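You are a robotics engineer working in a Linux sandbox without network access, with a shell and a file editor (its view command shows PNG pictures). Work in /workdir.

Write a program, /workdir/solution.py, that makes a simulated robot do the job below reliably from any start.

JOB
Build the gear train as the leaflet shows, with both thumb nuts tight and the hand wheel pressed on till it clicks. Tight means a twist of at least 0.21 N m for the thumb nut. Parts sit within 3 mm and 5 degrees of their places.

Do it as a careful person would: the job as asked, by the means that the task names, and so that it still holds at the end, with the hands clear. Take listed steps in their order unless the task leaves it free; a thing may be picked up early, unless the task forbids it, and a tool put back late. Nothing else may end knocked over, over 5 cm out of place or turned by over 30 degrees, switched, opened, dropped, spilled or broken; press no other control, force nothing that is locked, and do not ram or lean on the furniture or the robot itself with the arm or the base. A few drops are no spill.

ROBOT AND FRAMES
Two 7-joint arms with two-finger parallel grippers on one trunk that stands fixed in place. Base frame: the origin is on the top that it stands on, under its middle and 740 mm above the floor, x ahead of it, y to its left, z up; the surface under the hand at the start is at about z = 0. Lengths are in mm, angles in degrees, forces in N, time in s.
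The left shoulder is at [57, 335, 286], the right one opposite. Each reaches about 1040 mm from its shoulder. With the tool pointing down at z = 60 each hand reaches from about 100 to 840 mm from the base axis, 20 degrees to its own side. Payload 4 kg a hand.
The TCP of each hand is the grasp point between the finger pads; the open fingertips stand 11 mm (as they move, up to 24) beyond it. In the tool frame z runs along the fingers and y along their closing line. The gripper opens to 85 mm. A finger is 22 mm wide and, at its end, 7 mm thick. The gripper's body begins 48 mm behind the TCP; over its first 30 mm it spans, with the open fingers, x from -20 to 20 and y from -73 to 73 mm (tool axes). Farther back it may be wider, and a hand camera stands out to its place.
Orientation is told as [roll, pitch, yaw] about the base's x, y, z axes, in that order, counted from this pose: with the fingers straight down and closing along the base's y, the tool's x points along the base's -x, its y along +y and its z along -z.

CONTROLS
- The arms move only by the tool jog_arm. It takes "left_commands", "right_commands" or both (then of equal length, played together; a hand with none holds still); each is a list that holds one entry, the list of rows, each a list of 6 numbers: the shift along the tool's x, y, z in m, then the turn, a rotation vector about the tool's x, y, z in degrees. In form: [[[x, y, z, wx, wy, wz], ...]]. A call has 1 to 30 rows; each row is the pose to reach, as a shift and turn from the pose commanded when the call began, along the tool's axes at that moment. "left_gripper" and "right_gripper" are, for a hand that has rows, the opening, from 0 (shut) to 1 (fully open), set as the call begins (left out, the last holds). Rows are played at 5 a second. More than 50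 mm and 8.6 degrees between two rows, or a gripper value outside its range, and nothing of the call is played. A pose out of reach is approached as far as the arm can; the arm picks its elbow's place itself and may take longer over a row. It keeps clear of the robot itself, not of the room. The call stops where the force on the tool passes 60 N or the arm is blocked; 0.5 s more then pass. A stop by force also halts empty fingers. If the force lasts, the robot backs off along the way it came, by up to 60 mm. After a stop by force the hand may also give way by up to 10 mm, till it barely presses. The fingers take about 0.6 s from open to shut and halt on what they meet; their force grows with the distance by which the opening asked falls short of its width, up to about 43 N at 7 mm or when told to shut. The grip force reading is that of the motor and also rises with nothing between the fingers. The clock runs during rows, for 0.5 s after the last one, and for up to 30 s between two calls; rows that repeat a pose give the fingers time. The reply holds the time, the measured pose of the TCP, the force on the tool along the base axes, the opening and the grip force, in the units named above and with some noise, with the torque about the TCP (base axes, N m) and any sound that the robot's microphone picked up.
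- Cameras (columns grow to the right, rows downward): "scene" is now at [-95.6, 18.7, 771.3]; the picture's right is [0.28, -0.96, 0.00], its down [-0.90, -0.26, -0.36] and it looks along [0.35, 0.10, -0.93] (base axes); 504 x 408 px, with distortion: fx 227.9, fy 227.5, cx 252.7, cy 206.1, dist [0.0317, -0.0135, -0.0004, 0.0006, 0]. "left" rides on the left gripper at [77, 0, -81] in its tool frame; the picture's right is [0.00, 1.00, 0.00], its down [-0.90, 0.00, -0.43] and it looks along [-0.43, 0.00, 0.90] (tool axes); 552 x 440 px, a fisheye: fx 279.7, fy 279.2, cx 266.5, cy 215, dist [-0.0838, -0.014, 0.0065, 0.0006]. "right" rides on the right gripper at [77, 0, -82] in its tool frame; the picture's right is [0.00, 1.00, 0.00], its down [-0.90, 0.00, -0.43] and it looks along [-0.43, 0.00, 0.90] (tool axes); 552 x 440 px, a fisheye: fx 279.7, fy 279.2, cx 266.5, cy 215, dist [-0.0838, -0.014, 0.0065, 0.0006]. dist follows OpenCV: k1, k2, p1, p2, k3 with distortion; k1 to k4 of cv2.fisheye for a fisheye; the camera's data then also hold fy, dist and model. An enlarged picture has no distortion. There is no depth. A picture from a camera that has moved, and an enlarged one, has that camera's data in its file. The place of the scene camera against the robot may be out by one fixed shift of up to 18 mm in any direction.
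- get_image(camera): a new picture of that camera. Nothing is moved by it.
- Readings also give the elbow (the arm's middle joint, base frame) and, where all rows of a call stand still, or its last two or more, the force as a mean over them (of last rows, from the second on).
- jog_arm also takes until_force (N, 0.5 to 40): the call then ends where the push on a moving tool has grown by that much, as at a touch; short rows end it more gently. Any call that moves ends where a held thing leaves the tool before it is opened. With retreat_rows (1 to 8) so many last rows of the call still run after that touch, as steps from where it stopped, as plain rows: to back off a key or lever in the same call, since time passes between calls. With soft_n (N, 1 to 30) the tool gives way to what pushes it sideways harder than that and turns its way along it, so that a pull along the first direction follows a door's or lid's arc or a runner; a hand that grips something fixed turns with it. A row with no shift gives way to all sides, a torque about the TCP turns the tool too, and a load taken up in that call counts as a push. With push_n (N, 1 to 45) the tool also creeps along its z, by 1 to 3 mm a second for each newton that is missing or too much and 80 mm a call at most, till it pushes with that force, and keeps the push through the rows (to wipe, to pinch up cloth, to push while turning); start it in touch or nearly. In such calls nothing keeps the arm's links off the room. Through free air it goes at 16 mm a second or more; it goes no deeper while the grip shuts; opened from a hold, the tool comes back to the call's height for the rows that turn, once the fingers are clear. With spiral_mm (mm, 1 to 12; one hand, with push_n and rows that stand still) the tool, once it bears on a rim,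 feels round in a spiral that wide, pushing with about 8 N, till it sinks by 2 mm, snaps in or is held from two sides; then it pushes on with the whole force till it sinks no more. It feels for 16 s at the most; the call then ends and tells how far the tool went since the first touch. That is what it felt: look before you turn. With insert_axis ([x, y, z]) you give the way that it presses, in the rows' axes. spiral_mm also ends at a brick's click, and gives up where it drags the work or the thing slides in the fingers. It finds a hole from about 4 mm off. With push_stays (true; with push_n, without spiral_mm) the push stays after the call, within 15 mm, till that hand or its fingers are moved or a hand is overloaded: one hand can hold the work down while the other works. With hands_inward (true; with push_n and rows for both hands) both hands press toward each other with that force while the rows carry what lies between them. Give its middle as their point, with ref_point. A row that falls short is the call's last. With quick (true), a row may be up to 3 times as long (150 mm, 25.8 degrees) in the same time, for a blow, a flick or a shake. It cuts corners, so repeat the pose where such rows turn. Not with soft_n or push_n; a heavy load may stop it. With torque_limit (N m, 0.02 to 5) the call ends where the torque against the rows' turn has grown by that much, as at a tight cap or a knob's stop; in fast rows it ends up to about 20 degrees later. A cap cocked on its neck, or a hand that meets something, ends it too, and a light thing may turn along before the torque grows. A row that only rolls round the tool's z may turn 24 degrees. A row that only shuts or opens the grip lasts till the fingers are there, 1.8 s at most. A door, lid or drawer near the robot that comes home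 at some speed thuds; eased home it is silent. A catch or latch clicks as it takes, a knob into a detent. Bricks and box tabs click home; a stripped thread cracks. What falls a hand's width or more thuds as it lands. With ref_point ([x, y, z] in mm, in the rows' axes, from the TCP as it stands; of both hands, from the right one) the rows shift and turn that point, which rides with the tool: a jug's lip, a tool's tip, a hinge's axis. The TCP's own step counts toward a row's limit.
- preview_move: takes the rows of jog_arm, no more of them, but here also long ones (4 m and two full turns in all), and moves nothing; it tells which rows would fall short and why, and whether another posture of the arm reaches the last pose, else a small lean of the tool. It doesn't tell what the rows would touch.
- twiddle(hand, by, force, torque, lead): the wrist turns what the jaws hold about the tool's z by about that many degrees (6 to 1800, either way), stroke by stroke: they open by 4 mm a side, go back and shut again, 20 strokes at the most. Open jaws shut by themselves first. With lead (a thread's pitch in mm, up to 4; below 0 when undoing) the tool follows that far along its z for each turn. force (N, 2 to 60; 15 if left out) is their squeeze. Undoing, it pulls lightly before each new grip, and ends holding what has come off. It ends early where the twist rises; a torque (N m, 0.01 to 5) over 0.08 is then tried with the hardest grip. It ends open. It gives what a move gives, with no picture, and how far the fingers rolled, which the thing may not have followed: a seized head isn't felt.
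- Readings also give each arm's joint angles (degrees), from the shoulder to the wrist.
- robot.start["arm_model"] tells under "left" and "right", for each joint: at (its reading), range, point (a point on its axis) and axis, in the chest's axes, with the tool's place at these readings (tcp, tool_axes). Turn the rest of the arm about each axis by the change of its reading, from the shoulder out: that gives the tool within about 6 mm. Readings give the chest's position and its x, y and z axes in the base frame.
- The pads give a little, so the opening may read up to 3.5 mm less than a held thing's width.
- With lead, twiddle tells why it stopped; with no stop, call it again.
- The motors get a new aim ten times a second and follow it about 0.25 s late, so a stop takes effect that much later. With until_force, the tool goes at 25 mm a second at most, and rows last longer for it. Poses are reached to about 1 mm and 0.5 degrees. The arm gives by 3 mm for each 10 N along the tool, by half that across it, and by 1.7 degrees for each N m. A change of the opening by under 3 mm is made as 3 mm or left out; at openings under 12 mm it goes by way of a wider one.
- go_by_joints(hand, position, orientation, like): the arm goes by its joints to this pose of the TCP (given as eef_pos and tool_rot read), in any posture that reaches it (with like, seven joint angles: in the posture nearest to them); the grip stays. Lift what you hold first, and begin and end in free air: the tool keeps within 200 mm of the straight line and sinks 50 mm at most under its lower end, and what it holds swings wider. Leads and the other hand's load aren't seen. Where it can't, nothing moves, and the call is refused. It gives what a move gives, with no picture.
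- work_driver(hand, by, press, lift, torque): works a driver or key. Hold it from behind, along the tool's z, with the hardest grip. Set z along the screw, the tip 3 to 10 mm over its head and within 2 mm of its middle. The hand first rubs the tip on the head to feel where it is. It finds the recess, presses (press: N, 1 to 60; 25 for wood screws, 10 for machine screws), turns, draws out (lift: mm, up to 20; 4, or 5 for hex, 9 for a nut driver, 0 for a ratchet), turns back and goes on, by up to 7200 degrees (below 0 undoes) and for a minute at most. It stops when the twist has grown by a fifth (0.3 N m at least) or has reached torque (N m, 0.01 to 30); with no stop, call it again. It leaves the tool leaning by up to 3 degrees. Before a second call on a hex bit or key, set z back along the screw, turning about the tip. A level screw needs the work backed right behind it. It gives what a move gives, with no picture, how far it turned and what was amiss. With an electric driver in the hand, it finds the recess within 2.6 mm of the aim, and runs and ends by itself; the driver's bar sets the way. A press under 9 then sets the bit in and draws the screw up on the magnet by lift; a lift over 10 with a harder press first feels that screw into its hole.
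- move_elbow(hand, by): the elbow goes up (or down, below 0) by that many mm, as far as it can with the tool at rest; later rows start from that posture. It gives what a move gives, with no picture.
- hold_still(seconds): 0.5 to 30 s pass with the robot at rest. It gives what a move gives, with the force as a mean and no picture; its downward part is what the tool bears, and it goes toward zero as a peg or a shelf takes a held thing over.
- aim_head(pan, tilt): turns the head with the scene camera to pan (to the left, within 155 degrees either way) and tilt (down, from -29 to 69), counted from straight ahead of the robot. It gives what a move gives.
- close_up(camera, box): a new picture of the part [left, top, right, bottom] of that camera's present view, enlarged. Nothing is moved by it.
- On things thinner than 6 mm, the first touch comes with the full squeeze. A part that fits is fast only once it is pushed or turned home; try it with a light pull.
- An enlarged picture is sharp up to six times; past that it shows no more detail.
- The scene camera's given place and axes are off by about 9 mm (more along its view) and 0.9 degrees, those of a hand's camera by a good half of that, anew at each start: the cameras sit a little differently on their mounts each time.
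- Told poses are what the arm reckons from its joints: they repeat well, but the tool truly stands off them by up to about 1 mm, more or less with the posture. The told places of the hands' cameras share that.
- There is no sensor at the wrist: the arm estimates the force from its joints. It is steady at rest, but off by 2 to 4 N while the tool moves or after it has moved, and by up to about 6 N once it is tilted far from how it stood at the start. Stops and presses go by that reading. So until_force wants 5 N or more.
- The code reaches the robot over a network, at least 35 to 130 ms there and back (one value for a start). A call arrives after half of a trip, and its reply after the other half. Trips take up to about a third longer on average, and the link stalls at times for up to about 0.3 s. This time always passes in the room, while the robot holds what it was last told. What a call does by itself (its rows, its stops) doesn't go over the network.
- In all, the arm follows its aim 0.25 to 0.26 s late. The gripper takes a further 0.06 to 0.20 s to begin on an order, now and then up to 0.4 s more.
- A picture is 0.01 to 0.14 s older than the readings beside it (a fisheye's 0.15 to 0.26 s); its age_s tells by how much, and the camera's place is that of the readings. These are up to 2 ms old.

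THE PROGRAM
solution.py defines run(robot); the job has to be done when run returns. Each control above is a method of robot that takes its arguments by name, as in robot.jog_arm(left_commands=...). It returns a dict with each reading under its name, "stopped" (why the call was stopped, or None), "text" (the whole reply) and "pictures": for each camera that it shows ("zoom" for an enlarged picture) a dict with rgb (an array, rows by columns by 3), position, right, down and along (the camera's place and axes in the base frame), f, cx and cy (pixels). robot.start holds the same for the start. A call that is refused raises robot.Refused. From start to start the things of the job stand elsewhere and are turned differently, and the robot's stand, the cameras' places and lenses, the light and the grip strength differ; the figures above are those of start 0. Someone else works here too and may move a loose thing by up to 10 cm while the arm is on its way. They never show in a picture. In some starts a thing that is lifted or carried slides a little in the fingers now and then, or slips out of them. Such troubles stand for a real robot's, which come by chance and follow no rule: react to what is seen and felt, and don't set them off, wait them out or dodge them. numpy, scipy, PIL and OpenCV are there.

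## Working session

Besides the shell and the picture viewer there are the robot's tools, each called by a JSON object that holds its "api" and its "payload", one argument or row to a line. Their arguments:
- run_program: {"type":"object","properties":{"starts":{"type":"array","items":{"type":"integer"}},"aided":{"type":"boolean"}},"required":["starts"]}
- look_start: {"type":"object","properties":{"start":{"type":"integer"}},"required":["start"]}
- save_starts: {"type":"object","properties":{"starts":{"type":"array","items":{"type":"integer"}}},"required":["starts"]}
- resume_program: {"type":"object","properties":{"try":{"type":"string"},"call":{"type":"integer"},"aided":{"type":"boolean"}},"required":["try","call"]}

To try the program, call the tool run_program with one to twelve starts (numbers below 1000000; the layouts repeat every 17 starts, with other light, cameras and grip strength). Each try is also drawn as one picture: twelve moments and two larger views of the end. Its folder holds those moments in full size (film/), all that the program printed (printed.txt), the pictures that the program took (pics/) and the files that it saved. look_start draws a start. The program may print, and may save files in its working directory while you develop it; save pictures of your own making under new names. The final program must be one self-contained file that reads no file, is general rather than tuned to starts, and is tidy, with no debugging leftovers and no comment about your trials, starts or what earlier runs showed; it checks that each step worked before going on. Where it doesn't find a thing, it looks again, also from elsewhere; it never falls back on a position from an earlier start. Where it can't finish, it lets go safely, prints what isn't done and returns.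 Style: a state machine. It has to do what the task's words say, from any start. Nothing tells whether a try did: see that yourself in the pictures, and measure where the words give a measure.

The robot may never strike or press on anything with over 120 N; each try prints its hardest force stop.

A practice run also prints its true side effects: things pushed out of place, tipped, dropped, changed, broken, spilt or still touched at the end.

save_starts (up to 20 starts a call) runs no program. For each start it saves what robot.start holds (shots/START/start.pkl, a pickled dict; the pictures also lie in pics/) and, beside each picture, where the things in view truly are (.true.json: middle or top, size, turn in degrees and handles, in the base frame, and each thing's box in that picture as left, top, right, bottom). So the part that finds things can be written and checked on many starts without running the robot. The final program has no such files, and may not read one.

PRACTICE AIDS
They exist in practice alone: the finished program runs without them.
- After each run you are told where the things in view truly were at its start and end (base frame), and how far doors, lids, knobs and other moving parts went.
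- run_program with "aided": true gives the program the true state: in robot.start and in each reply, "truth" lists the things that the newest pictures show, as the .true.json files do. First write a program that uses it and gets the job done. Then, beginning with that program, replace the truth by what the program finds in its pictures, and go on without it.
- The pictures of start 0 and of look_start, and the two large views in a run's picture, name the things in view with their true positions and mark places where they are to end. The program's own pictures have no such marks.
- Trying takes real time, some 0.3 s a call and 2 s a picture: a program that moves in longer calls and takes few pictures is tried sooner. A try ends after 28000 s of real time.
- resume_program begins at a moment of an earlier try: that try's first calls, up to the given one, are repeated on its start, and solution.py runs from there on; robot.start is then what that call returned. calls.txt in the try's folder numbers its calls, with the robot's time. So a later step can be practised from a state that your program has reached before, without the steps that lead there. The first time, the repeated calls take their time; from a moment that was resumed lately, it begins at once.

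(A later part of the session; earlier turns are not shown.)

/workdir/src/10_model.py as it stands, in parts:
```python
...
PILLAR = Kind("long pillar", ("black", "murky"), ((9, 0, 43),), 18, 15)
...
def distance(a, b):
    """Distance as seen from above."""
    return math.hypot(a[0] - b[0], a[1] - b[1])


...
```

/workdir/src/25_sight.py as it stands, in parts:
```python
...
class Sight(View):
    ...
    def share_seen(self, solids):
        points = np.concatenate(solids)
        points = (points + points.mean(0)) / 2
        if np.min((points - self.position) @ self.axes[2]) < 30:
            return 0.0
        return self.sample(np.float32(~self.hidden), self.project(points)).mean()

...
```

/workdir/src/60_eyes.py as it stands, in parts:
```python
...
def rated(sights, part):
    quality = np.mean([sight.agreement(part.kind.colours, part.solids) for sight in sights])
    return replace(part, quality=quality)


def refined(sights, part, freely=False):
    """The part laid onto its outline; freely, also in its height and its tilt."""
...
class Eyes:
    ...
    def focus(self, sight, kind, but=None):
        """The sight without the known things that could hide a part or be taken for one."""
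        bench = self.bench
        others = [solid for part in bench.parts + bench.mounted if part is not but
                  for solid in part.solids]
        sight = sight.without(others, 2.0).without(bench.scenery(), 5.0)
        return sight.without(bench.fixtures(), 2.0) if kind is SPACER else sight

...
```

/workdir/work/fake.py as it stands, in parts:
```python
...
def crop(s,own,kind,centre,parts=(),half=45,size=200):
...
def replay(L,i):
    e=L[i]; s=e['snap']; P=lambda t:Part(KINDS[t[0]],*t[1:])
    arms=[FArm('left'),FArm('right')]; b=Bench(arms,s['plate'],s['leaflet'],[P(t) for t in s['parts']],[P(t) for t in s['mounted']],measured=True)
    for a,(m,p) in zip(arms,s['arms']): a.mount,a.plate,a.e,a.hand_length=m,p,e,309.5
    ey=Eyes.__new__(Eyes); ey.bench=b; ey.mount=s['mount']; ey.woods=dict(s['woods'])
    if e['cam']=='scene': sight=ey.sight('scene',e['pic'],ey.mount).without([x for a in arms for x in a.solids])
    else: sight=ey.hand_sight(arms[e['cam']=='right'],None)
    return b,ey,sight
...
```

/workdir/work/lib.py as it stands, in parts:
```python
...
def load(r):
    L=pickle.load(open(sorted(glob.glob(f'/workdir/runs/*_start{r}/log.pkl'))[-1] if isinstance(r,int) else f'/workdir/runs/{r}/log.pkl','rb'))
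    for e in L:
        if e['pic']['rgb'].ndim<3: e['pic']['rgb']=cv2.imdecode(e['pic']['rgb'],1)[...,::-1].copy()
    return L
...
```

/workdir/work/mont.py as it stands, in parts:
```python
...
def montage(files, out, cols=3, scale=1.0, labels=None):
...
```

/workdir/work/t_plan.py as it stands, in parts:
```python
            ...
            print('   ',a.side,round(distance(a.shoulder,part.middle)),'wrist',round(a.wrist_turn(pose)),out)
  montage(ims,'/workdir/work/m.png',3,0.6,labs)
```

```bash
cd /workdir; cp -r src work/src_ctx5; f=runs/022_start127/detail.txt; grep -n "DROP\|FAILED\|SETBACK" $f | head -30; n=$(grep -n "^DROP" $f | tail -1 | cut -d: -f1); sed -n "$n,+70p" $f | cut -c1-200
```

```text
213:DROP
396:DROP
573:DROP
824:FAILED
DROP
RECOVER long pillar cpu 24
  424 769.3 l [104.2 -70.1 137.9 -80.3 -16.9] w43.9 F[-1.7 -0.1 -1. ] {'left_gripper': 0.5188235294117647}   | [55.0, -108.0, 8.0] rel [ 65.7  54.4 116. ] tilt 90 z [-3.0, 20.0]
TAKE_STOCK long pillar cpu 24
   move_elbow [  92.2   35.8   14.7   92.8  171.1  -69.5 -174.3] 
  426 775.1 l [327.2  50.2 319.6 -43.6 -13.1] w85.0 F[ 0.1 -0.5 -1. ] {'left_gripper': 1.0}   | [370.0, 194.0, 31.0] rel [  -1.  -134.2  296.3] tilt 180 z [10.0, 53.0]
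  427 779.0 l [414.8 452.8 320.5  20.3  -6.2] w85.0 F[ 0.3 -1.1 -0.2] {'left_gripper': 1.0}   | [370.0, 194.0, 31.0] rel [-99.8 227.7 301.6] tilt 180 z [10.0, 53.0]
  428 782.5 l [124.2 693.7 319.7  80.   -0.2] w85.0 F[ 0.1 -0.4 -0.2] {'left_gripper': 1.0}   | [370.0, 194.0, 31.0] rel [-448.4  328.3  290.8] tilt 180 z [10.0, 53.0]
   move_elbow [ -28.3   13.6   65.4   96.1  167.3  -78.6 -164.4] 
   parked left [ -28.3   13.6   65.4   96.1  167.3  -78.6 -164.4]
   pic 99 scene
   pic 100 scene
   pic 101 scene
   pic 102 scene
   pic 103 scene
   pic 104 scene
   part hand wheel [  29.2 -203.7   -0. ] yaw 0 tilt 0 q 0.98  | err [-0.8  2.3 -0. ] tilt 0
   part bearing bridge [361.   63.5  16. ] yaw 225 tilt -0 q 0.99  | err [ 0.  -0.5 -0. ] tilt 0
   part thumb nut [ 238.9 -136.     0. ] yaw -0 tilt 0 q 1.00  | err [-2.1  2.  -0.5] tilt 0
   part thumb nut [287.5 -87.8  -0. ] yaw 0 tilt 0 q 1.00  | err [-2.5  1.2 -0.5] tilt 0
   part long pillar [  47.9 -125.9    9. ] yaw 74 tilt 90 q 1.00  | err [-1.   2.7  1. ] tilt 90
FIND long pillar cpu 25
EXAMINE long pillar cpu 25
FIND long pillar cpu 25
SEARCH long pillar cpu 25
   pic 105 scene
   pic 106 scene
   pic 107 scene
   pic 108 scene
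   pic 109 scene
   pic 110 scene
   part long pillar [  47.9 -125.9    9. ] yaw 74 tilt 90 q 1.00  | err [-1.1  2.8  1. ] tilt 90
FIND long pillar cpu 26
EXAMINE long pillar cpu 26
FIND long pillar cpu 26
SEARCH long pillar cpu 26
   move_elbow [ -43.1   10.    44.6   95.7  172.7  -77.4 -171.1] 
     preview left hand would fall short: row 2, 3, 4, 5, 6, 7, 15 (row 2: joint 6, 7 at its end (1 is at the shoulder); short by 1.0 mm and 15.0 degrees; another posture of the arm re
  443 794.0 l [458.  286.3 246.8 -44.3  -0.3] w85.0 F[ 0.   0.8 -0.8] {'left_gripper': 1.0}   | [370.0, 194.0, 31.0] rel [  2.6 127.9 215.6] tilt 180 z [10.0, 53.0]
  444 798.5 l [  82.5 -115.2  181.4 -161.3   -0. ] w85.0 F[1.4 0.  0. ] {'left_gripper': 1.0}   | [55.0, -108.0, 8.0] rel [ 23.7  15.9 173.4] tilt 90 z [-3.0, 20.0]
   pic 111 left
   part long pillar [  48.8 -128.8    9. ] yaw 74 tilt 90 q 1.00  | err [-0.3 -0.1  1. ] tilt 90
FIND long pillar cpu 27
EXAMINE long pillar cpu 27
FIND long pillar cpu 27
SEARCH long pillar cpu 27
  447 804.7 l [408.9 286.7 181.  -42.6   0.4] w85.0 F[ 0.  -0.4 -0.8] {'left_gripper': 1.0}   | [370.0, 194.0, 31.0] rel [ 33.1  94.6 150.2] tilt 180 z [10.0, 53.0]
  448 808.9 l [158.6 587.4 181.3  69.1  -0.1] w85.0 F[ 0.5 -0.9 -0.7] {'left_gripper': 1.0}   | [370.0, 194.0, 31.0] rel [-291.8  338.6  149. ] tilt 180 z [10.0, 53.0]
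   pic 112 left
   move_elbow [ -16.     8.4   59.8  128.   170.6  -48.1 -167.2] 
  452 815.5 l [191.  583.3 180.4 139.3  -0.1] w85.0 F[0.3 0.1 0. ] {'left_gripper': 1.0}   | [370.0, 194.0, 31.0] rel [-389.3 -179.2  149.1] tilt 180 z [10.0, 53.0]
   pic 113 left
   move_elbow [  -7.6   65.6  121.2  127.   128.   -97.5 -175.2] 
     preview left hand would fall short: row 6 (row 6: the arm would meet the robot's body; short by 162.0 mm and 36.0 degrees; another posture of the arm reaches the last pose)
  456 822.8 l [191.1 582.8 179.9  -0.4  -0.3] w85.0 F[ 0.3  0.2 -0.2] {'left_gripper': 1.0}   | [370.0, 194.0, 31.0] rel [182.4 387.5 147.9] tilt 180 z [10.0, 53.0]
  457 827.4 l [373.6 413.4 181.4 -80.4   0.2] w85.0 F[-0.1  1.1 -0.1] {'left_gripper': 1.0}   | [370.0, 194.0, 31.0] rel [215.2  40.4 151.1] tilt 180 z [10.0, 53.0]
  458 832.1 l [123.8 -64.9 179.5 -80.8  -0.2] w85.0 F[ 0.   0.5 -0.2] {'left_gripper': 1.0}   | [55.0, -108.0, 8.0] rel [ 32.1  75.1 171.3] tilt 90 z [-3.0, 20.0]
   pic 114 left
   part long pillar [  49.5 -128.6    9. ] yaw 73 tilt 90 q 1.00  | err [ 0.6 -0.   1. ] tilt 90
FIND long pillar cpu 27
EXAMINE long pillar cpu 27
FIND long pillar cpu 27
SEARCH long pillar cpu 27
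   move_elbow [  94.9   21.2   19.   106.9  171.6  -53.3 -171.3] 
     preview left hand would fall short: row 2 (row 2: the arm would meet the robot's body; short by 19.0 mm and 33.0 degrees; another posture of the arm reaches the last pose)
     preview left hand would fall short: row 2, 3 (row 2: the arm would meet the robot's body; short by 0.0 mm and 28.0 degrees; another posture of the arm reaches the last pose)
     preview left hand would fall short: row 2, 3 (row 2: the arm would meet the robot's body; short by 0.0 mm and 28.0 degrees; another posture of the arm reaches the last pose)
     preview left hand would fall short: row 3 (row 3: the arm would meet the robot's body; short by 19.0 mm and 33.0 degrees; another posture of the arm reaches the last pose)
     preview left hand would fall short: row 3 (row 3: the arm would meet the robot's body; short by 19.0 mm and 33.0 degrees; another posture of the arm reaches the last pose)
     preview left hand would fall short: row 2, 3 (row 2: the arm would meet the robot's body; short by 19.0 mm and 33.0 degrees; another posture of the arm reaches the last pose)
     preview left hand would fall short: row 2, 3 (row 2: the arm would meet the robot's body; short by 19.0 mm and 33.0 degrees; another posture of the arm reaches the last pose)
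```

```bash
cd /workdir; f=runs/022_start123/detail.txt; grep -n "DROP\|FAILED\|SETBACK" $f | head -30; n=$(grep -n "^DROP" $f | tail -1 | cut -d: -f1); sed -n "$n,+130p" $f | grep -v "preview\|move_elbow\|parked" | cut -c1-190
```

```text
91:DROP
220:DROP
330:DROP
468:DROP
556:DROP
1100:FAILED
DROP
RECOVER long pillar cpu 25
  405 723.8 r [ 321.1 -357.4  127.5   42.7   -6.5] w44.8 F[-0.5 -1.3  1.4] {'right_gripper': 0.5270588235294117}   | [355.0, -288.0, 18.0] rel [ 83.9 -28.4 100.5] tilt 90 z [7.0, 30.0]
TAKE_STOCK long pillar cpu 25
  406 728.5 r [ 126.8 -695.9  319.4  -79.6   -0.3] w84.8 F[ 0.4 -1.6  0.6] {'right_gripper': 1.0}   | [355.0, -288.0, 18.0] rel [-358.4 -298.6  302.8] tilt 90 z [7.0, 30.0]
   pic 91 scene
   pic 92 scene
   pic 93 scene
   pic 94 scene
   pic 95 scene
   pic 96 scene
   part hand wheel [ 578.7 -320.2   -0. ] yaw 0 tilt -0 q 0.98  | err [-0.3  1.8 -0. ] tilt 0
   part bearing bridge [ 361.7 -134.8   16. ] yaw 315 tilt 0 q 1.00  | err [ 0.7 -0.8 -0. ] tilt 0
   part thumb nut [ 410.6 -448.6    0. ] yaw 0 tilt 0 q 1.00  | err [-0.4  2.4 -0.5] tilt 0
   part thumb nut [ 449.6 -155.7   -0. ] yaw -0 tilt 0 q 1.00  | err [-1.4  0.3 -0.5] tilt 0
   part long pillar [ 341.9 -301.7   19. ] yaw 56 tilt 90 q 0.99  | err [-1.   4.1  1. ] tilt 90
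FIND long pillar cpu 26
EXAMINE long pillar cpu 26
  415 737.0 r [ 349.6 -250.4  127.1  -81.4    0.3] w84.8 F[ 0.4 -1.   0.1] {'right_gripper': 1.0}   | [355.0, -288.0, 18.0] rel [ 37.4  -0.1 109.3] tilt 90 z [7.0, 30.0]
   pic 97 right
  418 741.8 r [ 332.  -287.   127.5    8.8   -0.1] w84.8 F[ 1.2 -1.2 -0.8] {'right_gripper': 1.0}   | [355.0, -288.0, 18.0] rel [ 22.8   4.3 109.5] tilt 90 z [7.0, 30.0]
   pic 98 right
  421 746.6 r [ 358.9 -318.4  127.7   99.2    0.3] w84.8 F[0.  0.4 1.8] {'right_gripper': 1.0}   | [355.0, -288.0, 18.0] rel [ 30.1   1.2 109.9] tilt 90 z [7.0, 30.0]
   pic 99 right
   part long pillar [ 342.5 -304.8   19. ] yaw 56 tilt 89 q 0.97 checked | err [-0.4  1.   1.2] tilt 90
FIND long pillar cpu 27
CHOOSE_GRASP long pillar cpu 27
  plan right [ 342.5 -304.8   19. ] 56 -4.0 75 [ 258.1 -321.7    0. ]
APPROACH long pillar cpu 27
  424 750.5 r [ 355.6 -286.2  127.9   55.7   -3.9] w35.2 F[ 0.6 -0.6 -0.6] {'right_gripper': 0.4136470588235295}   | [355.0, -288.0, 18.0] rel [  5.7   0.1 109.8] tilt 90 z [7.0, 30.0]
   pic 100 right
  427 752.9 r [ 356.1 -286.   123.4   55.7   -4.2] w35.2 F[ 0.1 -1.9  0.2]    | [355.0, -288.0, 18.0] rel [  5.5   0.6 105.3] tilt 90 z [7.0, 30.0]
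  428 756.3 r [ 355.3 -286.    71.8   55.8   -4.2] w35.2 F[ 0.9 -0.3  0.9] {'until_force': 9.0}   | [355.0, -288.0, 18.0] rel [ 2.1  1.1 53.8] tilt 90 z [7.0, 30.0]
   pic 101 right
  431 759.0 r [ 355.6 -285.9  127.5   55.8   -4. ] w35.2 F[ 0.8 -0.9 -0.2]    | [355.0, -288.0, 18.0] rel [  5.6   0.7 109.4] tilt 90 z [7.0, 30.0]
FIND long pillar cpu 27
SEARCH long pillar cpu 27
   pic 102 right
   part long pillar [ 356.6 -284.6   10. ] yaw 0 tilt -0 q 0.78  | err [ 1.6  3.4 13.5] tilt 90
FIND long pillar cpu 28
EXAMINE long pillar cpu 28
  434 765.4 r [ 351.4 -250.8  127.9  -81.1   -0.1] w85.2 F[ 0.8 -1.7  0.2] {'right_gripper': 1.0}   | [355.0, -288.0, 18.0] rel [ 37.5   2.  109.8] tilt 90 z [7.0, 30.0]
   pic 103 right
  437 770.2 r [ 331.7 -287.8  128.2    8.6    0.2] w85.2 F[ 0.7 -0.5  0.5] {'right_gripper': 1.0}   | [355.0, -288.0, 18.0] rel [ 22.6   3.3 110.3] tilt 90 z [7.0, 30.0]
   pic 104 right
  440 775.0 r [ 361.7 -319.   128.3   98.8   -0.2] w85.2 F[-0.7 -1.   0.9] {'right_gripper': 1.0}   | [355.0, -288.0, 18.0] rel [ 32.   -1.5 110.2] tilt 90 z [7.0, 30.0]
   pic 105 right
   part long pillar [ 342.6 -304.8   19. ] yaw 56 tilt 89 q 0.98 checked | err [-0.3  0.9  1.3] tilt 90
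FIND long pillar cpu 28
CHOOSE_GRASP long pillar cpu 28
  plan right [ 342.6 -304.8   19. ] 56 -4.0 75 [ 258.1 -321.7    0. ]
APPROACH long pillar cpu 28
  443 779.0 r [ 355.3 -286.6  127.6   55.8   -4. ] w35.6 F[ 0.8 -1.9  1. ] {'right_gripper': 0.4136470588235295}   | [355.0, -288.0, 18.0] rel [  6.3   0.5 109.4] tilt 90 z [7.0, 30.0]
   pic 106 right
  446 781.4 r [ 356.  -285.9  123.5   55.9   -3.9] w35.6 F[ 0.9 -1.1  0.1]    | [355.0, -288.0, 18.0] rel [  4.9   0.3 105.4] tilt 90 z [7.0, 30.0]
  447 784.8 r [ 355.4 -285.8   71.4   55.9   -4. ] w35.6 F[-0.9 -0.5  0.2] {'until_force': 9.0}   | [355.0, -288.0, 18.0] rel [ 1.7  0.9 53.4] tilt 90 z [7.0, 30.0]
   pic 107 right
  450 787.4 r [ 355.5 -285.6  128.1   55.9   -3.9] w35.6 F[ 1.3 -0.6  0.6]    | [355.0, -288.0, 18.0] rel [  5.2   0.9 110. ] tilt 90 z [7.0, 30.0]
FIND long pillar cpu 29
SEARCH long pillar cpu 29
  451 790.5 r [ 313.6 -546.4  233.5  -19.    -1.8] w84.8 F[ 0.6 -1.3 -0.2] {'right_gripper': 1.0}   | [355.0, -288.0, 18.0] rel [ -38.2 -258.2  216.4] tilt 90 z [7.0, 30.0]
  452 793.4 r [ 123.6 -694.2  319.3  -80.1   -0.1] w84.8 F[ 1.2 -0.5  0.6] {'right_gripper': 1.0}   | [355.0, -288.0, 18.0] rel [-359.8 -297.3  302.4] tilt 90 z [7.0, 30.0]
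   pic 108 scene
   pic 109 scene
   pic 110 scene
   pic 111 scene
   pic 112 scene
   pic 113 scene
   part long pillar [ 342.  -301.6   19. ] yaw 56 tilt 90 q 0.99  | err [-1.   4.2  1. ] tilt 90
FIND long pillar cpu 30
EXAMINE long pillar cpu 30
  461 801.8 r [ 348.3 -248.8  127.3  -81.1    0.1] w84.8 F[ 0.3 -1.4  0.5] {'right_gripper': 1.0}   | [355.0, -288.0, 18.0] rel [ 39.6  -0.7 109.4] tilt 90 z [7.0, 30.0]
   pic 114 right
  464 806.7 r [ 332.3 -287.3  128.     8.8    0.1] w84.8 F[ 0.3 -1.4  0.3] {'right_gripper': 1.0}   | [355.0, -288.0, 18.0] rel [ 22.1   3.6 110.1] tilt 90 z [7.0, 30.0]
   pic 115 right
  467 811.5 r [ 359.6 -318.6  128.4   99.2    0.3] w84.8 F[-0.5 -1.   0.9] {'right_gripper': 1.0}   | [355.0, -288.0, 18.0] rel [ 30.4   0.5 110.6] tilt 90 z [7.0, 30.0]
   pic 116 right
   part long pillar [ 342.6 -304.9   19. ] yaw 56 tilt 89 q 0.97 checked | err [-0.3  0.9  1.3] tilt 90
FIND long pillar cpu 30
CHOOSE_GRASP long pillar cpu 30
  plan right [ 342.6 -304.9   19. ] 56 -4.0 75 [ 258.1 -321.7    0. ]
APPROACH long pillar cpu 31
  471 817.0 r [ 354.8 -286.4  127.8   56.1   -4.1] w35.2 F[ 0.4 -1.7  0.4] {'right_gripper': 0.4136470588235295}   | [355.0, -288.0, 18.0] rel [  6.6   1.2 109.6] tilt 90 z [7.0, 30.0]
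   pic 117 right
  474 819.3 r [ 355.8 -286.3  123.1   56.    -4.1] w35.2 F[ 0.4 -0.5  0.3]    | [355.0, -288.0, 18.0] rel [  5.7   0.5 105. ] tilt 90 z [7.0, 30.0]
  475 822.8 r [ 356.2 -286.2   71.7   56.    -4.1] w35.2 F[ 0.1 -1.3  0.4] {'until_force': 9.0}   | [355.0, -288.0, 18.0] rel [ 1.7  0.1 53.7] tilt 90 z [7.0, 30.0]
   pic 118 right
  478 825.4 r [ 356.3 -286.2  128.    56.    -4. ] w35.2 F[-0.3 -1.6  0.4]    | [355.0, -288.0, 18.0] rel [  5.5  -0.1 109.9] tilt 90 z [7.0, 30.0]
FIND long pillar cpu 31
SEARCH long pillar cpu 31
  479 827.7 r [ 333.1 -305.   179.6    4.9    0.4] w85.2 F[ 0.4 -1.3 -0.4] {'right_gripper': 1.0}   | [355.0, -288.0, 18.0] rel [ 22.1 -15.9 161.7] tilt 90 z [7.0, 30.0]
   pic 119 right
   part long pillar [ 343.2 -304.5   19. ] yaw 56 tilt 90 q 1.00  | err [0.2 1.3 1. ] tilt 90
FIND long pillar cpu 32
EXAMINE long pillar cpu 32
  482 832.7 r [ 350.6 -252.1  128.8  -82.    -0. ] w85.2 F[ 0.6 -1.5  0.4] {'right_gripper': 1.0}   | [355.0, -288.0, 18.0] rel [ 36.2   0.4 110.8] tilt 90 z [7.0, 30.0]
   pic 120 right
  485 837.5 r [ 331.8 -290.5  128.2    8.5   -0. ] w85.2 F[ 1.3 -1.1 -0.3] {'right_gripper': 1.0}   | [355.0, -288.0, 18.0] rel [ 23.3   1.1 110.2] tilt 90 z [7.0, 30.0]
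   pic 121 right
  488 842.1 r [ 360.3 -321.2  127.9   98.5    0. ] w85.2 F[ 0.5 -0.9  1.8] {'right_gripper': 1.0}   | [355.0, -288.0, 18.0] rel [ 33.6  -0.3 109.9] tilt 90 z [7.0, 30.0]
   pic 122 right
   part long pillar [ 342.5 -304.8   19. ] yaw 56 tilt 89 q 0.97 checked | err [-0.4  1.   1.4] tilt 90
FIND long pillar cpu 32
CHOOSE_GRASP long pillar cpu 32
  plan right [ 342.5 -304.8   19. ] 56 -4.0 75 [ 258.1 -321.7    0. ]
APPROACH long pillar cpu 32
  491 846.1 r [ 355.5 -285.9  127.6   55.7   -4.1] w35.6 F[ 1.  -1.7  0.1] {'right_gripper': 0.4136470588235295}   | [355.0, -288.0, 18.0] rel [  5.8   0.6 109.5] tilt 90 z [7.0, 30.0]
   pic 123 right
  494 848.4 r [ 355.4 -286.   123.    56.1   -3.8] w35.6 F[ 0.1 -0.5  0.9]    | [355.0, -288.0, 18.0] rel [  5.1   0.8 104.9] tilt 90 z [7.0, 30.0]
  495 851.9 r [ 354.8 -286.3   72.3   56.1   -3.8] w35.6 F[ 0.2 -1.9  1.4] {'until_force': 9.0}   | [355.0, -288.0, 18.0] rel [ 2.3  1.1 54.3] tilt 90 z [7.0, 30.0]
   pic 124 right
  498 854.5 r [ 354.8 -285.8  127.8   56.1   -3.8] w35.6 F[ 0.3 -1.8  0.4]    | [355.0, -288.0, 18.0] rel [  5.6   1.4 109.7] tilt 90 z [7.0, 30.0]
FIND long pillar cpu 33
SEARCH long pillar cpu 33
  499 856.0 r [ 334.7 -339.   180.1   75.1   -0. ] w85.2 F[ 0.4 -0.7 -0.1] {'right_gripper': 1.0}   | [355.0, -288.0, 18.0] rel [ 54.5   7.1 162.1] tilt 90 z [7.0, 30.0]
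   pic 125 right
   part long pillar [ 342.9 -304.4   19. ] yaw 56 tilt 90 q 0.99  | err [-0.2  1.5  1. ] tilt 90
FIND long pillar cpu 33
EXAMINE long pillar cpu 33
  503 861.6 r [ 343.3 -293.5  152.4   -7.1    0.1] w85.2 F[ 0.9 -0.5  0.5] {'right_gripper': 1.0}   | [355.0, -288.0, 18.0] rel [ 10.7  -7.1 134.4] tilt 90 z [7.0, 30.0]
  504 864.4 r [ 349.6 -251.8  127.8  -81.4    0. ] w85.2 F[ 0.2 -1.6  1.3] {'right_gripper': 1.0}   | [355.0, -288.0, 18.0] rel [ 36.6  -0.1 109.8] tilt 90 z [7.0, 30.0]
   pic 126 right
  507 869.0 r [ 331.7 -290.1  127.6    8.4    0.3] w85.2 F[ 2.  -1.5  0.5] {'right_gripper': 1.0}   | [355.0, -288.0, 18.0] rel [ 22.8   1.7 109.7] tilt 90 z [7.0, 30.0]
```

```bash
cd /workdir; f=runs/022_start135/detail.txt; grep -n "DROP\|FAILED\|SETBACK" $f | head -30; n=$(grep -n "did not reach" $f | head -1 | cut -d: -f1); sed -n "$((n-42)),$((n+12))p" $f | grep -v "preview\|move_elbow\|parked" | cut -c1-210
```

```text
91:DROP
227:SETBACK the fingers closed to 0.0 mm
346:DROP
436:DROP
699:DROP
793:DROP
875:SETBACK it did not reach the table
885:SETBACK it did not reach the table
894:SETBACK it did not reach the table
903:SETBACK it did not reach the table
912:SETBACK it did not reach the table
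921:SETBACK it did not reach the table
922:FAILED
   part long pillar [497.3 248.2   9. ] yaw 171 tilt 89 q 0.99 checked | err [ 0.1 -1.3  1.3] tilt 90
GRASP long pillar cpu 36
  639 1145.6 l [469.1 253.2  71.2  -9.5  24.2] w34.8 F[ 0.3 -1.   1.3]    | [476.0, 253.0, 8.0] rel [-19.7  -0.9  60.4] tilt 90 z [-3.0, 20.0]
  640 1148.6 l [468.5 252.9  28.3  -9.5  24.2] w34.8 F[-0.6 -1.6  0.5] {'until_force': 9.0}   | [476.0, 253.0, 8.0] rel [-1.6 -1.3 21.5] tilt 90 z [-3.0, 20.0]
  641 1150.4 l [468.5 252.9  28.4  -9.5  24.2] w16.5 F[-0.6 -1.7  0.6] {'left_gripper': 0.0}   | [476.0, 252.0, 8.0] rel [-1.5 -0.4 21.7] tilt 90 z [-3.0, 20.0]
  642 1152.2 l [469.6 253.5 126.6  -9.5  24.2] w16.5 F[-2.2 -1.2 -0.5]    | [477.0, 253.0, 107.0] rel [-1.3 -0.7 20.9] tilt 90 z [95.0, 118.0] !!SLIDE
CARRY long pillar cpu 36
  643 1155.0 l [496.7 300.5 136.6   4.7 -40.2] w16.5 F[ 0.7 -2.4  2.3]    | [483.0, 299.0, 121.0] rel [-0.5  0.4 20.8] tilt 26 z [96.0, 145.0] !!SLIDE
SET_DOWN long pillar cpu 36
  644 1156.0 l [498.  302.  136.4   5.3 -40.2] w16.5 F[ 0.6 -3.2  3. ]    | [484.0, 300.0, 120.0] rel [-0.2  0.7 21.6] tilt 26 z [96.0, 145.0] !!SLIDE
  645 1161.8 l [498.1 301.4  38.8   5.2 -40.3] w16.5 F[ 1.5 -2.9  7.1] {'until_force': 9.0}   | [484.0, 300.0, 23.0] rel [-0.6  0.1 21.2] tilt 25 z [-1.0, 47.0] !!SLIDE
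  646 1163.8 l [498.  301.5  38.8   5.3 -40.1] w33.6 F[ 2.6 -2.8  1.4] {'left_gripper': 0.39011764705882357}   | [467.0, 298.0, 8.0] rel [-4.   0.6 43.7] tilt 90 z [-3.0, 20.0]
  647 1165.2 l [497.9 301.7 126.    5.3 -40.1] w33.6 F[ 0.8 -2.1  0.5]    | [467.0, 298.0, 8.0] rel [ 52.2   0.8 110.3] tilt 90 z [-3.0, 20.0]
FIND long pillar cpu 36
EXAMINE long pillar cpu 36
  648 1169.1 l [487.3 334.6 127.2 -94.3  -0.1] w85.3 F[-0.2 -1.9  1.3] {'left_gripper': 1.0}   | [467.0, 298.0, 8.0] rel [ 38.2  18.1 119. ] tilt 90 z [-3.0, 20.0]
   pic 145 left
  651 1174.0 l [448.8 302.6 128.1  -4.   -0.3] w85.3 F[ 0.4 -3.  -0.7] {'left_gripper': 1.0}   | [467.0, 298.0, 8.0] rel [ 19.1   3.5 120. ] tilt 90 z [-3.0, 20.0]
   pic 146 left
  654 1178.5 l [481.4 264.6 128.4  85.8  -0.2] w85.3 F[-0.7 -0.5  0.6] {'left_gripper': 1.0}   | [467.0, 298.0, 8.0] rel [ 32.7 -16.6 120.3] tilt 90 z [-3.0, 20.0]
   pic 147 left
   part long pillar [447.9 294.7   8.9] yaw 8 tilt 80 q 0.96 checked | err [ 1.8 -0.4  4.6] tilt 90
FIND long pillar cpu 36
CHOOSE_GRASP long pillar cpu 36
  plan left [447.9 294.7   8.9] 8 -32.0 -55 [471.3 322.    0. ]
APPROACH long pillar cpu 36
  657 1183.7 l [477.5 299.3 127.6   8.1 -32. ] w35.1 F[ 0.3 -3.4  0.8] {'left_gripper': 0.4136470588235295}   | [467.0, 298.0, 8.0] rel [ 54.4   0.7 107. ] tilt 90 z [-3.0, 20.0]
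   pic 148 left
  660 1186.4 l [483.1 298.8 123.1   9.7 -32.1] w35.1 F[-0.3 -3.   0.5]    | [467.0, 298.0, 8.0] rel [ 47.6  -2.1 106. ] tilt 90 z [-3.0, 20.0]
  661 1189.8 l [483.2 298.5  71.9   9.7 -32. ] w35.1 F[ 0.  -2.2  1. ] {'until_force': 9.0}   | [467.0, 298.0, 8.0] rel [20.2 -2.3 62.7] tilt 90 z [-3.0, 20.0]
   pic 149 left
   part long pillar [457.  294.6   8.9] yaw 10 tilt 80 q 0.85 checked | err [10.9  0.1  4.6] tilt 90
GRASP long pillar cpu 37
  664 1192.5 l [487.1 300.   72.3   9.7 -32. ] w35.1 F[ 0.  -3.3  0.9]    | [467.0, 298.0, 8.0] rel [17.  -1.5 65.2] tilt 90 z [-3.0, 20.0]
  665 1195.7 l [486.4 299.4  27.3   9.7 -32.1] w35.1 F[ 1.8 -2.5  0.7] {'until_force': 9.0}   | [467.0, 298.0, 8.0] rel [-6.1 -1.9 26.6] tilt 90 z [-3.0, 20.0]
  666 1197.5 l [486.6 299.4  27.5   9.7 -32. ] w16.8 F[ 1.9 -2.6  0.9] {'left_gripper': 0.0}   | [467.0, 296.0, 9.0] rel [-7.1  0.  26.2] tilt 90 z [-3.0, 20.0]
  667 1199.3 l [487.  300.4 126.5   9.7 -32.1] w16.8 F[ 0.8 -2.5 -0.4]    | [468.0, 297.0, 107.0] rel [-6.   0.1 26.8] tilt 90 z [95.0, 119.0] !!SLIDE
CARRY long pillar cpu 37
  668 1203.0 l [463.7 332.7 130.  -54.7  48.1] w16.8 F[-1.  -3.1  1.7]    | [472.0, 320.0, 107.0] rel [-7.   0.6 26.6] tilt 170 z [84.0, 130.0] !!SLIDE
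SET_DOWN long pillar cpu 37
  669 1204.0 l [463.8 332.4 130.8 -55.2  48.1] w16.8 F[-0.8 -2.4  1.3]    | [472.0, 320.0, 108.0] rel [-7.   0.4 26.3] tilt 170 z [85.0, 131.0] !!SLIDE
  670 1209.5 l [463.3 332.3  45.6 -55.2  48.1] w16.8 F[-0.4 -2.6  2.6] {'until_force': 9.0} row 24 (left hand): the force on the tool changed by as much as was asked; the commanded p  | [471.0, 319.0, 23.0] rel
SETBACK it did not reach the table
RECOVER long pillar cpu 37
PUT_ASIDE long pillar cpu 37
  671 1210.9 l [464.  332.6 130.6 -55.2  48.1] w16.8 F[-1.2 -3.3  2. ]    | [472.0, 320.0, 108.0] rel [-6.9  0.7 26.2] tilt 170 z [85.0, 131.0]
CARRY long pillar cpu 37
  673 1216.3 l [463.8 333.5 130.4 -55.3  48. ] w16.8 F[ 0.2 -3.4  1.3]    | [472.0, 321.0, 108.0] rel [-6.6  0.4 26.1] tilt 170 z [85.0, 131.0] !!SLIDE
SET_DOWN long pillar cpu 37
  674 1217.3 l [463.7 332.3 131.5 -54.8  48. ] w16.8 F[ 0.3 -2.8  1.1]    | [472.0, 320.0, 109.0] rel [-6.8  0.3 26.1] tilt 170 z [86.0, 132.0] !!SLIDE
  675 1222.8 l [463.5 331.9  45.  -54.8  48. ] w16.8 F[-2.1 -1.7  2.5] {'until_force': 9.0} row 24 (left hand): the force on the tool changed by as much as was asked; the commanded p  | [472.0, 319.0, 23.0] rel
SETBACK it did not reach the table
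RECOVER long pillar cpu 37
PUT_ASIDE long pillar cpu 37
```

```bash
cd /workdir; cat > work/t_low.py <<'EOF'
from fake import *
ims=[];labs=[]
for r,idx in [(123,[100,101]),(135,[145,146,147,148,149])]:
    L=load(r)
    for i in idx:
        b,ey,s=replay(L,i); part=[p for p in b.parts if p.kind is PILLAR and distance(p.foot,L[i]['snap']['part'][1])<1][0]
        own=ey.focus(s,PILLAR,but=part); q=refined([own],part)
        print(r,i,own.share_seen(part.solids),rated([own],part).quality,q.quality,q.foot,q.yaw,q.tilt)
        ims.append(crop(s,own,PILLAR,part.middle,[(part,(0,0,255)),(q,(0,255,0))],60,400)); labs.append(f'{r} {i}')
montage(ims,'/workdir/work/m.png',4,1,labs)
EOF
cd work && python3 t_low.py
```

```text
123 100 1.0 0.9968776610843032 0.9982944855031268 [ 342.79 -304.98   19.  ] 55.65532654032817 89.362146376092
123 101 1.0 0.38940382194759127 0.3908935685828116 [ 342.91 -304.65   19.  ] 55.742654030715514 89.36211000503461
135 145 1.0 0.36694311072311947 0.7764093668690373 [483.4  302.01   3.74] 225.16746977111762 24.57867231090026
135 146 1.0 0.5724406167523267 0.6720046586111516 [492.77 301.47   3.74] 200.8084559646062 24.57890515911076
135 147 1.0 0.4104257411830828 0.7174364711523095 [487.27 298.16   3.74] 152.96965803664514 24.578862361874602
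135 148 1.0 0.7710168134507606 0.8510301109350238 [453.25 293.83   8.86] 9.820186612364608 80.04446674772869
135 149 1.0 0.8547058823529412 0.8466466739367503 [457.02 294.58   8.86] 9.634373634293814 80.04452364956326
```

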